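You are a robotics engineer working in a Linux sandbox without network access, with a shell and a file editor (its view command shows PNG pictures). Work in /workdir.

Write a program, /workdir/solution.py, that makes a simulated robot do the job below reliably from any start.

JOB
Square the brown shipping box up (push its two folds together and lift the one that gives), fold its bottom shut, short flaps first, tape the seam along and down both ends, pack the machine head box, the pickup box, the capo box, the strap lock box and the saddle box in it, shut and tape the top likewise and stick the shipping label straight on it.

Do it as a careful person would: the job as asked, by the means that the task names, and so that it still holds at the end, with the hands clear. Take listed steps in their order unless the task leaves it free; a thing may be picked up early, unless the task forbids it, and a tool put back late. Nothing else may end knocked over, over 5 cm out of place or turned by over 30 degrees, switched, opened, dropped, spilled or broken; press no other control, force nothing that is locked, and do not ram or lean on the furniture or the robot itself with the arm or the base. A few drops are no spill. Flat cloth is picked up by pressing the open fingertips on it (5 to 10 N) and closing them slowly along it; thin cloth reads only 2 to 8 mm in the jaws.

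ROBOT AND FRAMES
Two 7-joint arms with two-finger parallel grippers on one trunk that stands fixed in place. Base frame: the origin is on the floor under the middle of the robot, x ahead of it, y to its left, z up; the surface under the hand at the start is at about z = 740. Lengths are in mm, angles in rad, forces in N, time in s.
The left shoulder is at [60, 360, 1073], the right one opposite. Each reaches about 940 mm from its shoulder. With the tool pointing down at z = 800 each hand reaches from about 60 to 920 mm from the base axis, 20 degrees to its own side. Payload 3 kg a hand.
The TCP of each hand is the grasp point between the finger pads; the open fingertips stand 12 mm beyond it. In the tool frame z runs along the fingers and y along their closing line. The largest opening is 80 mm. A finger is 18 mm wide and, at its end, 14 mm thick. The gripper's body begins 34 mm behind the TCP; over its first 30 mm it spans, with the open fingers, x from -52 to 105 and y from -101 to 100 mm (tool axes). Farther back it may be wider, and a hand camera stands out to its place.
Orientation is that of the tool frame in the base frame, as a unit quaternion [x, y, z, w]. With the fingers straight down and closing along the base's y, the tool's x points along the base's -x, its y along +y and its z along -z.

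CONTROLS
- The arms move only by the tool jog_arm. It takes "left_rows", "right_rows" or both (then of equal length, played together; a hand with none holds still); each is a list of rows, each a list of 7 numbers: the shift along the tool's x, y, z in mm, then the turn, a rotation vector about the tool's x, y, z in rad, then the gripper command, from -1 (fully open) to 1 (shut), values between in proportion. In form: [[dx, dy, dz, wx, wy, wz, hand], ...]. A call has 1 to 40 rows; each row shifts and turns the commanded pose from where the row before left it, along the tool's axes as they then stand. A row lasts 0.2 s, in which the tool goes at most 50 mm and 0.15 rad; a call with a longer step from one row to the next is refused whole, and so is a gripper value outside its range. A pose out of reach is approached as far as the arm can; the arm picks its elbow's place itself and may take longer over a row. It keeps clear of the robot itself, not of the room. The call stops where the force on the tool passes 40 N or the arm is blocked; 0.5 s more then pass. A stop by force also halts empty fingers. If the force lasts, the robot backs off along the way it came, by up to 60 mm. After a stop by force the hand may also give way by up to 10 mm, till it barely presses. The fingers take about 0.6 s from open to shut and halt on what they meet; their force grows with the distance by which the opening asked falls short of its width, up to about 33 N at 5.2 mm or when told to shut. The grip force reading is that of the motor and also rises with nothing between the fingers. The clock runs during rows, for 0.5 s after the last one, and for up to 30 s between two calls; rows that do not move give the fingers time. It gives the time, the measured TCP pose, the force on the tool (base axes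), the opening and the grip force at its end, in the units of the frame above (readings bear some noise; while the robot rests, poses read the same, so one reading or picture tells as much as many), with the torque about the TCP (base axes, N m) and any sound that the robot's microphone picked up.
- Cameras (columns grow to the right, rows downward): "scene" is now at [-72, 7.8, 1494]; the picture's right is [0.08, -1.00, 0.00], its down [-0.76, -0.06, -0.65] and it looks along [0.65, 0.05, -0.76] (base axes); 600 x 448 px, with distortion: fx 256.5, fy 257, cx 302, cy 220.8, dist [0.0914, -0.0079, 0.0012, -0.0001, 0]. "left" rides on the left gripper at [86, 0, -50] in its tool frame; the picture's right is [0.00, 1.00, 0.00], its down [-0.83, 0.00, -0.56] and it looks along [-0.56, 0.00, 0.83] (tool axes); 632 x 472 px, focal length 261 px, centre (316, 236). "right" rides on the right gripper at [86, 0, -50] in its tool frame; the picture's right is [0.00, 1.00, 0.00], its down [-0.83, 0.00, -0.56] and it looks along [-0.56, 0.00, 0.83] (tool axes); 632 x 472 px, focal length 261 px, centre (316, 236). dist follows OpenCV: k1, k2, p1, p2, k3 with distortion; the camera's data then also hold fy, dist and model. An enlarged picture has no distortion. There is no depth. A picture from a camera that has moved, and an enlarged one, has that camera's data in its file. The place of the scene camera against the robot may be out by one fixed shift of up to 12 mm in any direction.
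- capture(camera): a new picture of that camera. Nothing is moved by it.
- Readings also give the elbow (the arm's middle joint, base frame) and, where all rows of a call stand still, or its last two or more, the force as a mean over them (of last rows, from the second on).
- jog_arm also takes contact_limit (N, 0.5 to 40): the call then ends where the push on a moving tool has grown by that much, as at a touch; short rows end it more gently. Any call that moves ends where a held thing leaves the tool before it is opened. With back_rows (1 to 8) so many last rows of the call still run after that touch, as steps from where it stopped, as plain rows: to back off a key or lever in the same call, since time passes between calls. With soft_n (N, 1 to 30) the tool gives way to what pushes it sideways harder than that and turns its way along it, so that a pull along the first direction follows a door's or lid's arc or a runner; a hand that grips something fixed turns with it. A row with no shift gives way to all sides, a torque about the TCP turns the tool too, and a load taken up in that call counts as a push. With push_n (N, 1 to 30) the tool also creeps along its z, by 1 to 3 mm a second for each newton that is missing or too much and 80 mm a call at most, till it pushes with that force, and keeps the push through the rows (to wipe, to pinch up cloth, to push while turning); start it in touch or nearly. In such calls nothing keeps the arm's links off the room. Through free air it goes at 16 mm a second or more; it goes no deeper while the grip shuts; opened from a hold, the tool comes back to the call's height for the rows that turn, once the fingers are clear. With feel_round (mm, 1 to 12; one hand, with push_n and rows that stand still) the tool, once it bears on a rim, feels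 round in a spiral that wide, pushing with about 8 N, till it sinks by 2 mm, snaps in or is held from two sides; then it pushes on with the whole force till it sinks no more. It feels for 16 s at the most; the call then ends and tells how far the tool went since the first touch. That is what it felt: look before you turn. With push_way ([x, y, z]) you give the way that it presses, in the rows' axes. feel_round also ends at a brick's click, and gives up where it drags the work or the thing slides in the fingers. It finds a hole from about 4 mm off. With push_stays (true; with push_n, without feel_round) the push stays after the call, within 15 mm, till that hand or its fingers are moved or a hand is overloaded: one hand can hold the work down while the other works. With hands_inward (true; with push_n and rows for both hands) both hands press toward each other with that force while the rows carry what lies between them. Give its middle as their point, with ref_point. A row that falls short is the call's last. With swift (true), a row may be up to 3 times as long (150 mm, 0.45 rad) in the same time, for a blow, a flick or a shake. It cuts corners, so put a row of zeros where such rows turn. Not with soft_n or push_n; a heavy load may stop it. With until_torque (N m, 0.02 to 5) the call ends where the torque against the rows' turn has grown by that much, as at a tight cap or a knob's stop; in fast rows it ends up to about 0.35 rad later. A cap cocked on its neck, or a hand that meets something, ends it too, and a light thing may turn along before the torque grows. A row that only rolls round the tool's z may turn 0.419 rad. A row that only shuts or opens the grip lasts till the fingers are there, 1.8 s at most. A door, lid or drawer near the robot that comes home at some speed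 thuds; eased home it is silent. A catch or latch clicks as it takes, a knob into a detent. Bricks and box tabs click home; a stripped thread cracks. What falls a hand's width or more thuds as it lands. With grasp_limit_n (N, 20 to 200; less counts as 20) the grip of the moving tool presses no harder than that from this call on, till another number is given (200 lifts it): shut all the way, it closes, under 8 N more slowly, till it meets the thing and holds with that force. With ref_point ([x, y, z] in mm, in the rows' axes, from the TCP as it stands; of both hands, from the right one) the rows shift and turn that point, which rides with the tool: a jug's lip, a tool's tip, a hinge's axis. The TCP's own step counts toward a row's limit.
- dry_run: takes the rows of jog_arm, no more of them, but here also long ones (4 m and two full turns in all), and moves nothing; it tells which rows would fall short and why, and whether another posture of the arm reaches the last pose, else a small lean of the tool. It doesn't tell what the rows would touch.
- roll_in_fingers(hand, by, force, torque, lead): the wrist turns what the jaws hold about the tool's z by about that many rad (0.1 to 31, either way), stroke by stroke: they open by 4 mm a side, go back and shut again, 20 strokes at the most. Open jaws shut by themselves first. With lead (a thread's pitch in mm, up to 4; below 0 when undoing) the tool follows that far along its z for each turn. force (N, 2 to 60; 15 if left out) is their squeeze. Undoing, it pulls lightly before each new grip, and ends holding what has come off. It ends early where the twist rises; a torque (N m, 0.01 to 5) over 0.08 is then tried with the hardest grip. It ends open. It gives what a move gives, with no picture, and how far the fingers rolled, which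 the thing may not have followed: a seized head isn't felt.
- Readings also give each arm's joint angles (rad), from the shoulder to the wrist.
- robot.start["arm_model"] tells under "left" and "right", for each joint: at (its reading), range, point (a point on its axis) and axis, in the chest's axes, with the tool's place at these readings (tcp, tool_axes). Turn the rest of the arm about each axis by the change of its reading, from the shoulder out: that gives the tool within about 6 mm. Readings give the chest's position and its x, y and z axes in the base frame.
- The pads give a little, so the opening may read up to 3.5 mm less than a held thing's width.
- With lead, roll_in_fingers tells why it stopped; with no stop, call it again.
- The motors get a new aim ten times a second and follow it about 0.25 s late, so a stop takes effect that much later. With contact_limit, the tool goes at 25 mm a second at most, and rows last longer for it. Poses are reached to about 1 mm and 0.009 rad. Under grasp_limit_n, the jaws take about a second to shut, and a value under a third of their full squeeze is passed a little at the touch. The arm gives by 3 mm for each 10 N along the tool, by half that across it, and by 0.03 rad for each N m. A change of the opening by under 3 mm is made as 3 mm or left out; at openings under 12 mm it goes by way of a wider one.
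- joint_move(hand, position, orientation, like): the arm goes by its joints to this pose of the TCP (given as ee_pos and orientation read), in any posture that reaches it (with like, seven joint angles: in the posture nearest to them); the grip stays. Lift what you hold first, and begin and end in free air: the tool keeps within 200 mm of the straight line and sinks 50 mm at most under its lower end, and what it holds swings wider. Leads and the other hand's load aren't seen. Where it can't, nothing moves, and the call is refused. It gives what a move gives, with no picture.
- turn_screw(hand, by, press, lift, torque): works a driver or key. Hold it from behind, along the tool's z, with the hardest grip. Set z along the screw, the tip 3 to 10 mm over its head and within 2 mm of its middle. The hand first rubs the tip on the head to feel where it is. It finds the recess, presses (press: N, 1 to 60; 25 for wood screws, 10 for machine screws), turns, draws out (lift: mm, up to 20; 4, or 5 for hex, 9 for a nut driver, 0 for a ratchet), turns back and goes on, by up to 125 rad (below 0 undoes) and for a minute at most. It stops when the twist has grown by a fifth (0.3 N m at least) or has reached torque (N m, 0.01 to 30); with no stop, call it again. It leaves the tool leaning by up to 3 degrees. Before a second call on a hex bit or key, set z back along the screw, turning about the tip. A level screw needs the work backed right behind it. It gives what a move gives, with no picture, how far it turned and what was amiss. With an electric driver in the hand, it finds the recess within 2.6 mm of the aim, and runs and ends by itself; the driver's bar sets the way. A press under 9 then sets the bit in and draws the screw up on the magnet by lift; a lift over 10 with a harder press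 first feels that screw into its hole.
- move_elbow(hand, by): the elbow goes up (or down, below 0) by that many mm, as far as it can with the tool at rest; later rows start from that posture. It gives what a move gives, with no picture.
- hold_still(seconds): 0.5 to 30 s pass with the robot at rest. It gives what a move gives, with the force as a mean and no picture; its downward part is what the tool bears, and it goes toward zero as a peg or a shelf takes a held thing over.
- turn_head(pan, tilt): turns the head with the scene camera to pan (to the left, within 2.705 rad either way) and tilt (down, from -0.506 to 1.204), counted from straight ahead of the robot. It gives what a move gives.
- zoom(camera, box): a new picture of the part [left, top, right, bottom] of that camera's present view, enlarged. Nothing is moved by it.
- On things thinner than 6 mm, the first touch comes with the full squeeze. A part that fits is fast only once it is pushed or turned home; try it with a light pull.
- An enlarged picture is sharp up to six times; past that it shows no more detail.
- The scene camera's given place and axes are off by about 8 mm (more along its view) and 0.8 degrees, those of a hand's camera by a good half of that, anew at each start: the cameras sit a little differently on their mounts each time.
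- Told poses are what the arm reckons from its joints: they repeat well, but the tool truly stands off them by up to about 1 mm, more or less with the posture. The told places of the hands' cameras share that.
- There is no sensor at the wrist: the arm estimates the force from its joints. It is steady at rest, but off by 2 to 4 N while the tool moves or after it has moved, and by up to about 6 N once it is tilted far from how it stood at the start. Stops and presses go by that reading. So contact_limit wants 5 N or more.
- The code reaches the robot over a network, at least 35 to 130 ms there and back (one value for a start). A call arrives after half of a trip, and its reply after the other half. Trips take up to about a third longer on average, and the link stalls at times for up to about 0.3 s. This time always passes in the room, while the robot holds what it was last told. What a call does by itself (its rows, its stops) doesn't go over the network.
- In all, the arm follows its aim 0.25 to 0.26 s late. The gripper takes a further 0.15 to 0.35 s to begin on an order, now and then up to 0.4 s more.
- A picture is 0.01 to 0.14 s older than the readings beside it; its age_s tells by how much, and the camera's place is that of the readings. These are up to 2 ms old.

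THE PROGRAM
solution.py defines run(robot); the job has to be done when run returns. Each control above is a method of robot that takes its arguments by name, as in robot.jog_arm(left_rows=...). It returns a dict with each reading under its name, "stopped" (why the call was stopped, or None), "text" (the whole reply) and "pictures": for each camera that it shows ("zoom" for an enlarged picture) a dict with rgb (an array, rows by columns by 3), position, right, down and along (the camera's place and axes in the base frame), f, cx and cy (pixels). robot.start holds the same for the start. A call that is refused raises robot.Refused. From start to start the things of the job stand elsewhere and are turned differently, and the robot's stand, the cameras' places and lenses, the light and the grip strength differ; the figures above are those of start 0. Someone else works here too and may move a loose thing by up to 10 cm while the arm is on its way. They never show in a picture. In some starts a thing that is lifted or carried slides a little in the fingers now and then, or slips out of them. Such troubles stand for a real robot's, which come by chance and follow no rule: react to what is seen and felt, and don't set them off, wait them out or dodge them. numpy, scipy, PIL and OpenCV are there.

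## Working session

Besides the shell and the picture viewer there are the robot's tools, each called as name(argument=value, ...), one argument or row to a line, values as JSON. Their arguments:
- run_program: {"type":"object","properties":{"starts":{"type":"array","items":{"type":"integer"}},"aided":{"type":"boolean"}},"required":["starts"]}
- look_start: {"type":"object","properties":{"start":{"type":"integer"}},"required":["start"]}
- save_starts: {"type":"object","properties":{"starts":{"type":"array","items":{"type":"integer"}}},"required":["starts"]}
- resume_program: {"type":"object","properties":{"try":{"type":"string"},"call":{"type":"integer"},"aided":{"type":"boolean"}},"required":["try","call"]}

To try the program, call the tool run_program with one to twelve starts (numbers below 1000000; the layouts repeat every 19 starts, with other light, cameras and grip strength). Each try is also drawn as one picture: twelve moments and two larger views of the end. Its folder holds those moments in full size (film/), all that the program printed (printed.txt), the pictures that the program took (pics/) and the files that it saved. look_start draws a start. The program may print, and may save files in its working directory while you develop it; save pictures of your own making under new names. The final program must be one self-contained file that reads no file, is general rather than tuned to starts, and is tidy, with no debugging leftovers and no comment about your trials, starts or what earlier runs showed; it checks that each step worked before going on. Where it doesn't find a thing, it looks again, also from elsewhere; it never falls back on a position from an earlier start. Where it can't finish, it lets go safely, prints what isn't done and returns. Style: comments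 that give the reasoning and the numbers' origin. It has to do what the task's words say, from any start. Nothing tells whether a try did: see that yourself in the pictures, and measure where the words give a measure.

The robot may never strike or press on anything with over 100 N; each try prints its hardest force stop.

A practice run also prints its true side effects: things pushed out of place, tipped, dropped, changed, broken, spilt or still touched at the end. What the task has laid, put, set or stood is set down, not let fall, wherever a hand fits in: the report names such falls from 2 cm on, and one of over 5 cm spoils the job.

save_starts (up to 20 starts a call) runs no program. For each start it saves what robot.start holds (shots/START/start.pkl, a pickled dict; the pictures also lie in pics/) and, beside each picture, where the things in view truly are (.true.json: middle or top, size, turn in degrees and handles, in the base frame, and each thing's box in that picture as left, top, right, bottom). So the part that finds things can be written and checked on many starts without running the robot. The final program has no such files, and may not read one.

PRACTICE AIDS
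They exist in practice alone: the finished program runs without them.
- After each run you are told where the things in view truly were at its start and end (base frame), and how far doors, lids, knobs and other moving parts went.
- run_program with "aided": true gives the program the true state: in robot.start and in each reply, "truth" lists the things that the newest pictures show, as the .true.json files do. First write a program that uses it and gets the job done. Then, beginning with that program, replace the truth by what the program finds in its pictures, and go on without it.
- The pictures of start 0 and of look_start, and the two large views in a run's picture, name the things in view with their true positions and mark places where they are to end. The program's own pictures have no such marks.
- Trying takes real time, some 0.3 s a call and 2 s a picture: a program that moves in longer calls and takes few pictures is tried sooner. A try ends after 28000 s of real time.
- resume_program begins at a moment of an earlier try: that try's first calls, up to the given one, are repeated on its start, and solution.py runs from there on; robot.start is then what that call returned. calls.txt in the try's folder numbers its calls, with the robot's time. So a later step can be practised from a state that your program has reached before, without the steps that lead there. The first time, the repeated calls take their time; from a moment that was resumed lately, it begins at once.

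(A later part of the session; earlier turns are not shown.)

```bash
cd /workdir; cat src/a_geom.py src/b_arm.py
```

```text
"""Erect a shipping carton, tape it, pack five small boxes in it, close it and label it.

Lengths are in mm and angles in degrees, except joint angles and the robot's rows (rad).
A pose is a pair (position, rotation matrix) in the base frame.
"""
import math

import cv2
import numpy as np
from scipy.optimize import least_squares
from scipy.spatial.transform import Rotation

X, Y, Z = np.eye(3)
HANDS = ("left", "right")
ORIGIN = (np.zeros(3), np.eye(3))
TABLE = 740.0   # the bench's top, as the task gives it


class Failed(Exception):
    """A step did not work out; the text says what was seen or felt."""


# ---------------------------------------------------------------- geometry

def unit(v):
    v = np.asarray(v, float)
    return v / np.linalg.norm(v)


def sin(deg):
    return math.sin(math.radians(deg))


def cos(deg):
    return math.cos(math.radians(deg))


def wrap(deg, period=360.0):
    return (deg + period / 2) % period - period / 2


def heading(v):
    return math.degrees(math.atan2(v[1], v[0]))


def rot(axis, deg):
    return Rotation.from_rotvec(unit(axis) * math.radians(deg)).as_matrix()


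def frame(z, x):
    """The rotation whose z axis is z and whose x axis comes nearest to x."""
    z = unit(z)
    x = unit(np.asarray(x, float) - z * np.dot(x, z))
    return np.column_stack([x, np.cross(z, x), z])


def turn_between(R0, R1):
    """The turn from R0 to R1 as a rotation vector in R0's axes (rad)."""
    return Rotation.from_matrix(R0.T @ R1).as_rotvec()


def compose(a, b):
    return a[0] + a[1] @ b[0], a[1] @ b[1]


def inverse(a):
    return -a[1].T @ a[0], a[1].T


def place(pose, points):
    """Points given in a pose's frame, in the base frame."""
    return np.asarray(points, float) @ pose[1].T + pose[0]


def local(pose, points):
    return (np.asarray(points, float) - pose[0]) @ pose[1]


def spot(point, yaw=0.0):
    """An upright pose."""
    return np.asarray(point, float), rot(Z, yaw)


def within(base, paths):
    """Paths {hand: poses} given in the frame base, in the base frame."""
    return {hand: [compose(base, pose) for pose in poses] for hand, poses in paths.items()}


def apart(a, b):
    """How far two poses are from each other, in mm and in degrees."""
    return np.linalg.norm(a[0] - b[0]), math.degrees(np.linalg.norm(turn_between(a[1], b[1])))


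def shifted(pose, by):
    return pose[0] + by, pose[1]


def tool_at(point, R, feature):
    """The tool pose that brings a point of the hand (tool axes) to a point of the room."""
    return np.asarray(point, float) - R @ np.asarray(feature, float), R


def between(a, b, share):
    turn = Rotation.from_rotvec(turn_between(a[1], b[1]) * share).as_matrix()
    return a[0] + (b[0] - a[0]) * share, a[1] @ turn


def densify(paths, step, turn):
    """Cuts the legs of equally long paths into pieces of at most step mm and turn rad.

    Returns the poses after each piece, and for each the index of the waypoint it leads to.
    """
    out, legs = {hand: [] for hand in paths}, []
    for k in range(1, len(next(iter(paths.values())))):
        n = max(max(np.linalg.norm(p[k][0] - p[k - 1][0]) / step,
                    np.linalg.norm(turn_between(p[k - 1][1], p[k][1])) / turn) for p in paths.values())
        n = max(1, math.ceil(n - 1e-6))
        legs += [k] * n
        for hand, p in paths.items():
            out[hand] += [between(p[k - 1], p[k], (i + 1) / n) for i in range(n)]
    return out, legs


def steps(a, b, size):
    """Values from a to b, both included, at most size apart."""
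    return np.linspace(a, b, max(1, math.ceil(abs(b - a) / size)) + 1)


# ---------------------------------------------------------------- the arms' model and posture planning

# The hand in tool axes. The fingertips are 12 beyond the TCP and 18 wide; the body is a bar of
# 38 x 200; a block sits on its -x side, and the camera on a stalk on its +x side.
TIP, FINGER_HALF_WIDTH, FINGER_THICK = 12.0, 9.0, 14.0
HAND_BALLS = ([(0, y, z, 25) for y in (-80, -48, -16, 16, 48, 80) for z in (-57, -86)]
              + [(-36, 0, -56, 22), (-36, 0, -76, 22), (93, 0, -64, 21), (58, 0, -79, 12)])
JOINT_MARGIN = 0.12   # rad; nearer to a limit the controller leaves the least-motion rule
ARM_GAP = 15.0        # what the arms are to keep from the room and from each other


class Arm:
    """Kinematics of one arm for many postures at once, and its shape as a set of balls."""

    def __init__(self, model, chest):
        self.at = np.array(model["at"])
        self.low, self.high = np.array(model["range"]).T
        self.points = np.array(model["point"]) + chest
        self.axes = np.array([unit(a) for a in model["axis"]])
        self.tool = (np.array(model["tcp"]) + chest,
                     Rotation.from_matrix(np.array(model["tool_axes"]).T).as_matrix())
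        self.cross = np.array([np.cross(np.eye(3), a) for a in self.axes])
        shoulder, upper, elbow, wrist = self.points[[0, 2, 3, 4]]
        fore = self.axes[4] * np.sign(self.axes[4] @ (wrist - elbow))
        links = [(0, shoulder - 150 * Z, 75), (0, shoulder - 270 * Z, 90),
                 (1, shoulder + 0.45 * (upper - shoulder), 65), (2, shoulder + 0.8 * (upper - shoulder), 65),
                 (3, wrist - 300 * fore, 65), (4, wrist - 215 * fore, 62), (5, wrist, 56),
                 (5, place(self.tool, [0, 0, -232]), 52), (5, place(self.tool, [0, 0, -185]), 50),
                 (6, place(self.tool, [0, 0, -135]), 47)]
        for side in (-1, 1):   # the joints' drums, and the forearm's bridge, taken on both sides
            links += [(1, shoulder + 70 * side * self.axes[1], 66), (2, elbow + 55 * side * self.axes[3], 60),
                      (4, wrist - 125 * fore + 60 * side * self.axes[5], 48),
                      (4, wrist + 62 * side * self.axes[5], 58), (6, place(self.tool, [0, 68 * side, -130]), 26)]
        self.links = sorted(links, key=lambda ball: ball[0])
        self.opening = 80.0
        self.load = []   # balls (x, y, z, radius in tool axes) round what the hand holds

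    def frames(self, Q):
        """Each link's motion from the model's posture, as turns (n, 7, 3, 3) and shifts (n, 7, 3)."""
        angle = (Q - self.at)[..., None, None]
        own = np.eye(3) + np.sin(angle) * self.cross + (1 - np.cos(angle)) * (self.cross @ self.cross)
        own_shift = self.points - np.einsum("njab,jb->nja", own, self.points)
        turns, shifts = own.copy(), own_shift.copy()
        for j in range(1, 7):
            turns[:, j] = turns[:, j - 1] @ own[:, j]
            shifts[:, j] = shifts[:, j - 1] + np.einsum("nab,nb->na", turns[:, j - 1], own_shift[:, j])
        return turns, shifts

    def pose(self, q):
        turns, shifts = self.frames(np.asarray(q)[None])
        return compose((shifts[0, 6], turns[0, 6]), self.tool)

    def step_to(self, Q, pose, damping=1e-5):
        """One least-motion step of the postures Q towards a pose; also how far off they were."""
        turns, shifts = self.frames(Q)
        p, R = turns[:, 6] @ self.tool[0] + shifts[:, 6], turns[:, 6] @ self.tool[1]
        axes = np.einsum("njab,jb->nja", turns, self.axes)
        points = np.einsum("njab,jb->nja", turns, self.points) + shifts
        Jt = np.concatenate([np.cross(axes, p[:, None] - points) / 1000, axes], axis=2)
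        error = np.hstack([(pose[0] - p) / 1000, Rotation.from_matrix(pose[1] @ R.transpose(0, 2, 1)).as_rotvec()])
        dq = (Jt @ np.linalg.solve(Jt.transpose(0, 2, 1) @ Jt + damping * np.eye(6), error[..., None]))[..., 0]
        dq *= np.minimum(1, 0.5 / (np.abs(dq).max(axis=1, keepdims=True) + 1e-9))
        return Q + dq, np.linalg.norm(error, axis=1)

    def postures(self, pose, near, rng):
        """A spread of postures that reach a pose, those found from the posture near first."""
        Q = np.vstack([near, near + rng.normal(0, 0.5, (30, 7)), rng.uniform(self.low, self.high, (130, 7))])
        for _ in range(45):
            Q, off = self.step_to(np.clip(Q, self.low + JOINT_MARGIN, self.high - JOINT_MARGIN), pose, 1e-3)
        found = []
        for q in Q[off < 2e-3]:
            if all(np.abs(q - other).max() > 0.12 for other in found):
                found.append(q)
        return np.array(found).reshape(-1, 7)

    def follow(self, Q, poses):
        """The postures (n, t, 7) in which the controller would take the tool through the poses.

        Also gives each one's reserve: under 0 it meets a joint's limit or a singular posture.
        """
        track, reserve = [], np.full(len(Q), 9.0)
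        for pose in poses:
            before = Q
            for _ in range(3):
                Q, off = self.step_to(Q, pose)
            margin = np.minimum(Q - self.low, self.high - Q).min(axis=1)
            reserve = np.minimum.reduce([reserve, margin / JOINT_MARGIN - 1, (2e-3 - off) * 2e3,
                                         (0.42 - np.abs(Q - before).max(axis=1)) * 8, (Q[:, 3] - 0.6) * 4])
            track.append(Q)
        return np.stack(track, axis=1), reserve

    def balls(self, Q):
        """Centres (n, k, 3), radii and link numbers of the balls; 7 is the hand, 8 its fingers and load."""
        fingers = [(0, side * (self.opening / 2 + out), z, radius)
                   for side in (-1, 1) for out, z, radius in ((7, 2, 11), (12, -20, 14))]
        rows = (self.links + [(7, place(self.tool, b[:3]), b[3]) for b in HAND_BALLS]
                + [(8, place(self.tool, b[:3]), b[3]) for b in fingers + self.load])
        link = np.array([row[0] for row in rows])
        turns, shifts = self.frames(Q)
        own = np.minimum(link, 6)
        centres = np.einsum("nkab,kb->nka", turns[:, own], np.array([row[1] for row in rows])) + shifts[:, own]
        return centres, np.array([row[2] for row in rows], float), link


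def ball_gap(a, ra, b, rb):
    """The least gap between two sets of balls, for each of n moments."""
    square = ((a * a).sum(-1)[:, :, None] + (b * b).sum(-1)[:, None] - 2 * a @ b.transpose(0, 2, 1))
    return (np.sqrt(np.maximum(square, 0)) - ra[:, None] - rb).min(axis=(1, 2))


class Solid:
    """A part of a thing: a block, or with round=True a cylinder about its z. Sizes are halves."""

    def __init__(self, centre, half, colour=None, turn=np.eye(3), round=False):
        self.pose, self.half = (np.asarray(centre, float), turn), np.asarray(half, float)
        self.colour, self.round = colour, round

    def gaps(self, points):
        out = np.abs(local(self.pose, points))
        if self.round:
            out = np.stack([np.hypot(out[..., 0], out[..., 1]), out[..., 2]], axis=-1) - self.half[1:]
        else:
            out = out - self.half
        return np.linalg.norm(np.maximum(out, 0), axis=-1) + np.minimum(out.max(-1), 0)


class Room:
    """What the arms must keep clear of: the bench's top, the wall at the left, and the things."""

    def __init__(self):
        self.wall = (np.array([0.0, 520.0, 0.0]), -Y)   # a point and the normal; cautious until it is seen
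        self.things = {}                               # name: (pose, solids)

    def gaps(self, centres, radii, skip=()):
        gap = (centres - self.wall[0]) @ self.wall[1]
        if "bench" not in skip:
            gap = np.minimum(gap, centres[..., 2] - TABLE)
        for name, (pose, solids) in self.things.items():
            if name not in skip:
                points = local(pose, centres)
                gap = np.minimum.reduce([gap] + [solid.gaps(points) for solid in solids])
        return gap - radii


class Planner:
    """Picks postures for tool paths, and finds free ways from one posture to another."""

    def __init__(self, start, room):
        chest = np.array(start["chest position"])
        self.arms = {hand: Arm(start["arm_model"][hand], chest) for hand in HANDS}
        self.room = room
        self.rng = np.random.default_rng(0)

    def clearance(self, hand, Q, touch=None):
        """How far the postures Q keep from the room and from the arm's own base and upper arm.

        With touch (names of things) the hand is at work on them, along a path that the step
        itself lays out: wrist and hand are not held off those things, nor the fingers off the bench.
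        """
        centres, radii, link = self.arms[hand].balls(Q)

        def from_room(links, skip=()):
            mine = np.isin(link, links)
            return self.room.gaps(centres[:, mine], radii[mine], skip).min(axis=1)

        def from_own(links, others):
            mine, theirs = np.isin(link, links), np.isin(link, others)
            return ball_gap(centres[:, mine], radii[mine], centres[:, theirs], radii[theirs])

        # The hand's balls are generous by a few mm and its place is known exactly: at work it may come nearer.
        nearer, skip = (0, []) if touch is None else (ARM_GAP, list(touch))
        return np.minimum.reduce([
            from_room([2, 3, 4]), from_room([5, 6], skip), from_room([7], skip) + nearer,
            from_room([8], skip and skip + ["bench"]) + nearer,
            from_own([5, 6, 7, 8], [0, 1]), from_own([7, 8], [2, 3])])

    def mutual(self, left, right, at_work=False):
        """The gap between the two arms; at work the hands may come nearer, as to the room."""
        (a, ra, la), (b, rb, lb) = self.arms["left"].balls(left), self.arms["right"].balls(right)
        if at_work:
            ra, rb = ra - ARM_GAP / 2 * (la >= 7), rb - ARM_GAP / 2 * (lb >= 7)
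        return ball_gap(a, ra, b, rb)

    def guard(self, hand, now, poses):
        """Refuses a move that would take the arm's links into the wall or the bench.

        At a joint's limit the controller swings the elbow in a way that cannot be foreseen.
        """
        arm = self.arms[hand]
        track = np.vstack([now, arm.follow(now[None], poses)[0][0]])
        margins = np.minimum(track - arm.low, arm.high - track).min(axis=1)
        if margins.min() < min(0.02, margins[0] - 0.01):
            raise Failed(f"the {hand} arm would meet a joint's limit")
        centres, radii, link = arm.balls(track)
        links = (link >= 2) & (link < 7)
        gaps = self.room.gaps(centres[:, links], radii[links], self.room.things).min(axis=1)
        if gaps.min() < min(0, gaps[0] - 2):
            raise Failed(f"the {hand} arm would touch the wall or the bench")

    def tracks(self, hand, poses, now, touch, stay=False):
        """The usable ways to play the poses as (worth, track), best first; with stay, from now alone."""
        arm = self.arms[hand]
        Q = now[None] if stay else arm.postures(poses[0], now, self.rng)
        if not len(Q):
            return []
        tracks, reserve = arm.follow(Q, poses)
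        found = []
        for track, spare in zip(tracks, reserve):
            if spare > -0.5:
                spare = min(spare, self.clearance(hand, track, touch).min() / ARM_GAP - 1, 1.5)
                found.append((spare - 0.08 * np.abs(track[0] - now).sum(), spare, track))
        return sorted((f for f in found if f[1] > -0.5), key=lambda f: -f[0])

    def choose(self, paths, now, touch, stay=()):
        """Postures for the hands' paths, played together: (reserve, {hand: track}), or (-9, None)."""
        dense, _ = densify({hand: [p[0]] + list(p) for hand, p in paths.items()}, 30, 0.12)
        count = len(next(iter(dense.values())))
        most = 60 if len(paths) - len(stay) < 2 else 12
        options = {hand: self.tracks(hand, dense[hand], now[hand], touch, hand in stay)[:most] if hand in paths
                   else [(9, 9, np.tile(now[hand], (count, 1)))] for hand in HANDS}
        best = (-99, -9, None)
        for worth_l, spare_l, left in options["left"]:
            for worth_r, spare_r, right in options["right"]:
                if min(worth_l, worth_r) > best[0]:
                    spare = min(spare_l, spare_r, self.mutual(left, right, True).min() / ARM_GAP - 1)
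                    worth = spare + min(worth_l - spare_l, worth_r - spare_r)
                    if spare > -0.5 and worth > best[0]:
                        best = (worth, spare, {"left": left, "right": right})
        return best[1:]

    def way(self, hand, now, goal, direct=True):
        """Joint waypoints from the present posture to the goal, clear of everything, or None."""
        arm, other = self.arms[hand], now["left" if hand == "right" else "right"]

        def gaps(Q):
            pair = (Q, other[None]) if hand == "left" else (other[None], Q)
            return np.minimum(self.clearance(hand, Q), self.mutual(*pair))

        ends = np.array([now[hand], goal])
        end_gaps = gaps(ends) - 3

        def free(a, b):
            # Near its ends the way may be as tight as they are; elsewhere it keeps a wide berth.
            Q = np.linspace(a, b, 2 + int(np.abs(b - a).sum() / 0.06))
            need = (end_gaps + 40 * np.abs(Q[:, None] - ends).max(axis=2)).min(axis=1)
            return bool(np.all(gaps(Q) >= np.minimum(need, 2 * ARM_GAP)))

        if direct and free(*ends):
            return [goal]
        trees = [([ends[0]], [-1]), ([ends[1]], [-1])]
        for k in range(2500):   # two trees of free postures grow until they see each other
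            (nodes, parents), (far_nodes, far_parents) = trees[k % 2], trees[1 - k % 2]
            aim = ends[0] + (ends[1] - ends[0]) * self.rng.random() + self.rng.normal(0, 0.4 + k / 1500, 7)
            aim = np.clip(aim, arm.low + JOINT_MARGIN, arm.high - JOINT_MARGIN)
            i = int(np.argmin(np.linalg.norm(np.array(nodes) - aim, axis=1)))
            new = nodes[i] + (aim - nodes[i]) * min(1, 0.8 / np.linalg.norm(aim - nodes[i]))
            if not free(nodes[i], new):
                continue
            nodes.append(new)
            parents.append(i)
            j = int(np.argmin(np.linalg.norm(np.array(far_nodes) - new, axis=1)))
            if free(new, far_nodes[j]):
                halves = [self.branch(nodes, parents, len(nodes) - 1), self.branch(far_nodes, far_parents, j)]
                chain = halves[k % 2][::-1] + halves[1 - k % 2]
                short, i = [], 0
                while i < len(chain) - 1:
                    i = next(j for j in range(len(chain) - 1 - (i == 0), i, -1)
                             if j == i + 1 or free(chain[i], chain[j]))
                    short.append(chain[i])
                return short
        return None

    @staticmethod
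    def branch(nodes, parents, i):
        chain = []
        while i >= 0:
            chain.append(nodes[i])
            i = parents[i]
        return chain
```

```bash
cd /workdir; cat src/c_rig.py src/d_things.py; cat mk.sh
```

```text
# ---------------------------------------------------------------- driving the robot

ROW_STEP, ROW_TURN = 45.0, 0.14   # a little under the limits of a row
PARKED = {"left": np.array([0.1, -1.1, 0.0, 2.65, 0.0, 1.55, 0.1]),
          "right": np.array([-0.5, -1.1, 0.0, 2.65, 0.0, 1.55, -0.5])}


class Rig:
    """Moves the hands along poses in the base frame and keeps the latest readings."""

    def __init__(self, robot):
        self.robot, self.reply = robot, robot.start
        self.room = Room()
        self.planner = Planner(robot.start, self.room)
        # Rows count from the commanded pose, which under load is not the measured one.
        self.aim = {hand: self.pose(hand) for hand in HANDS}
        self.jaws = {hand: self.opening(hand) for hand in HANDS}

    def pose(self, hand):
        return (np.array(self.reply[hand + "_ee_pos"], float),
                Rotation.from_quat(self.reply[hand + "_orientation"]).as_matrix())

    def force(self, hand):
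        return np.array(self.reply[hand + "_contact_force"], float)

    def opening(self, hand):
        return float(self.reply[hand + "_grip_width"])

    def joints(self):
        return {hand: np.array(self.reply[hand + "_joint angles"], float) for hand in HANDS}

    def play(self, rows, **options):
        """Plays rows {hand: rows}, 40 to a call; returns why it stopped, or None."""
        for i in range(0, len(next(iter(rows.values()))), 40):
            self.reply = self.robot.jog_arm(**{hand + "_rows": r[i:i + 40] for hand, r in rows.items()}, **options)
            if self.reply["stopped"]:
                break
        return self.reply["stopped"]

    def move(self, paths, base=ORIGIN, step=ROW_STEP, turn=ROW_TURN, jaws=None, may_stop=False, **options):
        """Takes the hands through waypoints {hand: poses} of the frame base, opened to jaws {hand: mm}."""
        self.jaws.update(jaws or {})
        dense, _ = densify({hand: [self.aim[hand]] + p for hand, p in within(base, paths).items()}, step, turn)
        rows = {}
        for hand, poses in dense.items():
            self.planner.guard(hand, self.joints()[hand], poses)
            grip = float(np.clip(1 - self.jaws[hand] / 40, -1, 1))
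            rows[hand] = [[*map(float, a[1].T @ (b[0] - a[0])), *map(float, turn_between(a[1], b[1])), grip]
                          for a, b in zip([self.aim[hand]] + poses, poses)]
        stopped = self.play(rows, **options)
        for hand, poses in dense.items():
            off = np.linalg.norm(poses[-1][0] - self.pose(hand)[0])
            askew = np.linalg.norm(turn_between(poses[-1][1], self.pose(hand)[1]))
            if not stopped and (off > 20 or askew > 0.15):   # more than the arm gives under 40 N
                stopped = f"the {hand} hand fell short by {off:.0f} mm and {askew:.2f} rad"
        for hand, poses in dense.items():
            self.aim[hand] = self.pose(hand) if stopped else poses[-1]
            self.planner.arms[hand].opening = self.opening(hand)
        if stopped and not may_stop:
            raise Failed(stopped)
        return stopped

    def grip(self, jaws, **options):
        """Sets the openings {hand: mm} with the tools at rest, and waits for the fingers."""
        self.move({hand: [self.aim[hand]] * 3 for hand in jaws}, jaws=jaws, may_stop=True, **options)

    def rest(self, seconds=0.5):
        """Waits; the forces then read as a mean."""
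        self.reply = self.robot.hold_still(seconds=seconds)

    def leg(self, hand, q, pose=None, splits=2):
        """One joint move to the posture q; a move that the robot refuses is tried in halves."""
        p, R = pose or self.planner.arms[hand].pose(q)
        try:
            self.reply = self.robot.joint_move(hand=hand, position=p.tolist(), like=q.tolist(),
                                               orientation=Rotation.from_matrix(R).as_quat().tolist())
        except self.robot.Refused:
            return (splits > 0 and self.leg(hand, (self.joints()[hand] + q) / 2, None, splits - 1)
                    and self.leg(hand, q, pose, splits - 1))
        self.aim[hand] = self.pose(hand) if self.reply["stopped"] else (p, R)
        if self.reply["stopped"]:
            raise Failed(self.reply["stopped"])
        return True

    def swing(self, hand, goal, pose):
        """Goes by the joints, through free air, into the posture goal, which reaches pose."""
        for attempt in range(5):
            way = self.planner.way(hand, self.joints(), goal, direct=attempt == 0)
            if way is None:
                break
            chain = [self.joints()[hand]]
            for q in way:   # short legs, so that the robot's own way is the one that was checked
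                chain += list(np.linspace(chain[-1], q, 2 + int(np.abs(q - chain[-1])[:6].max() / 1.0))[1:])
            if all(self.leg(hand, q, pose if q is chain[-1] else None) for q in chain[1:]):
                return
        raise Failed(f"no free way for the {hand} arm")

    def park(self, hand):
        """Folds an idle arm back over its own base, out of the other's way and the head camera's."""
        if np.abs(self.joints()[hand] - PARKED[hand]).max() > 0.25:
            self.swing(hand, PARKED[hand], self.planner.arms[hand].pose(PARKED[hand]))

    def select(self, options, base=ORIGIN, touch=(), stay=(), jaws=None):
        """Of the options {key: paths}, the first that has room to spare, else the roomiest, with its tracks."""
        best = (-9, None, None)
        for key, paths in options.items():
            for hand in paths:
                self.planner.arms[hand].opening = (jaws or {}).get(hand, self.opening(hand))
            spare, tracks = self.planner.choose(within(base, paths), self.joints(), touch, stay)
            if spare > best[0]:
                best = (spare, key, tracks)
            if spare > 0.2:
                break
        return best[1:]

    def ready(self, options, base=ORIGIN, touch=(), stay=(), jaws=None):
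        """Brings the hands to the start of the best option's paths, in postures that serve for all the rest.

        Hands in stay keep their posture; jaws are the openings that the paths begin with. Returns the key.
        """
        key, tracks = self.select(options, base, touch, stay, jaws)
        if tracks is None:
            raise Failed("no posture of the arms serves for the move")
        paths, now = within(base, options[key]), self.joints()
        hands = [hand for hand in HANDS if hand in paths and hand not in stay]
        if (self.planner.mutual(tracks["left"][:1], now["right"][None])
                < self.planner.mutual(now["left"][None], tracks["right"][:1])):
            hands.reverse()   # the arm whose goal is not in the other's way goes first
        for hand in hands:
            self.swing(hand, tracks[hand][0], paths[hand][0])
        change = {hand: jaws[hand] for hand in hands if abs((jaws or self.jaws)[hand] - self.jaws[hand]) > 1}
        if change:
            self.grip(change)
        return key


# ---------------------------------------------------------------- the things and their measures

# The carton, measured in close pictures. Its creases lie on the inner faces. Its frame stands on the
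# bench under its middle, x along the seam. The short flaps' creases are one board lower than the long ones'.
BOARD, FLAP, WALL = 3.6, 86.0, 101.0
HALF_LONG, HALF_SHORT = 115.0, 86.0
BOTTOM_RIM = FLAP + WALL   # height of the long flaps' creases while it stands bottom up, on its top flaps
TOP_RIM = BOARD + WALL     # and once it stands on its shut bottom

# The small boxes in the order of the task: length, width, height and colour.
GOODS = {"machine head box": (110, 50, 38, "green"), "pickup box": (96, 48, 36, "blue"),
         "capo box": (90, 40, 28, "red"), "strap lock box": (70, 42, 30, "yellow"),
         "saddle box": (80, 44, 25, "purple")}

# The tape gun lies on its side. Its frame: the middle of the roller, x from the handle to the nose, z up.
ROLLER, GUN_HALF = 12.0, 29.0
BLADE = np.array([-10.5, 25.5, 0.0])
GUN = [Solid((-105.5, 59, 0), (54, 54, GUN_HALF), "orange", round=True),
       Solid((-229.5, 33, 0), (65, 11, 14), "red"),
       Solid((0, 0, 0), (ROLLER, ROLLER, GUN_HALF), "black", round=True),
       Solid((-85, 30, -22), (85, 35, 7))]

# The label lies on its feeder. Its frame: its middle, x from the end that juts out to the other one.
# It bends at every quarter of its length; the first bend is at the feeder's edge.
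LABEL_HALF, STRIP, FEEDER_HEIGHT = np.array([57.0, 46.0]), 28.5, 75.0
LABEL = [Solid((0, 0, 0), (*LABEL_HALF, 0.2), "white"),
         Solid((26, 0, -FEEDER_HEIGHT / 2), (55, 55, FEEDER_HEIGHT / 2 - 0.5), "black")]


def goods_solids(name):
    length, width, height, colour = GOODS[name]
    return [Solid((0, 0, height / 2), (length / 2, width / 2, height / 2), colour)]


def carton_solids(shear=90.0, upper=(0, 0), lower=(0, 0)):
    """The carton's twelve boards about its middle, z along its walls.

    shear is the angle between its walls; upper and lower are the fold angles of the short and the
    long flaps at those ends.
    """
    across = rot(Z, shear) @ X
    solids = []
    for along, half, to_wall, high, kind in ((across, HALF_SHORT, HALF_LONG * X, WALL / 2 - BOARD, 0),
                                             (X, HALF_LONG, HALF_SHORT * across, WALL / 2, 1)):
        for side in (-1, 1):
            out = np.cross(Z, along) * side * (1 if kind else -1)
            middle = side * to_wall
            solids.append(Solid(middle + BOARD / 2 * out, (half, BOARD / 2, high), "brown", frame(Z, along)))
            for end, angle in ((1, upper[kind]), (-1, lower[kind])):
                way = end * cos(angle) * Z - sin(angle) * out
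                face = cos(angle) * out + end * sin(angle) * Z
                solids.append(Solid(middle + end * high * Z + FLAP / 2 * way + BOARD / 2 * face,
                                    (half - 3.3 * (1 - kind), BOARD / 2, FLAP / 2), "brown", frame(way, along)))
    return solids


def moved(solids, pose):
    return [Solid(place(pose, s.pose[0]), s.half, s.colour, pose[1] @ s.pose[1], s.round) for s in solids]


def lying_carton(shear):
    """The carton on its front wall. The frame is under the left fold's middle, x towards the right fold."""
    middle = np.array([HALF_LONG + HALF_SHORT * cos(shear), 0, BOARD + HALF_SHORT * sin(shear)])
    return moved(carton_solids(shear), (middle, rot(X, 90)))


def standing_carton(rim, shear=90.0, shut=False):
    """The carton on one end, with its upper flaps straight up or shut."""
    return moved(carton_solids(shear, (90, 90) if shut else (0, 0), (0, 0) if rim == BOTTOM_RIM else (90, 90)),
                 spot((rim - WALL / 2) * Z))
#!/bin/bash
cd /workdir; cat src/*.py dev/dbg.py "$@" > solution.py; python3 -m py_compile solution.py; date
```

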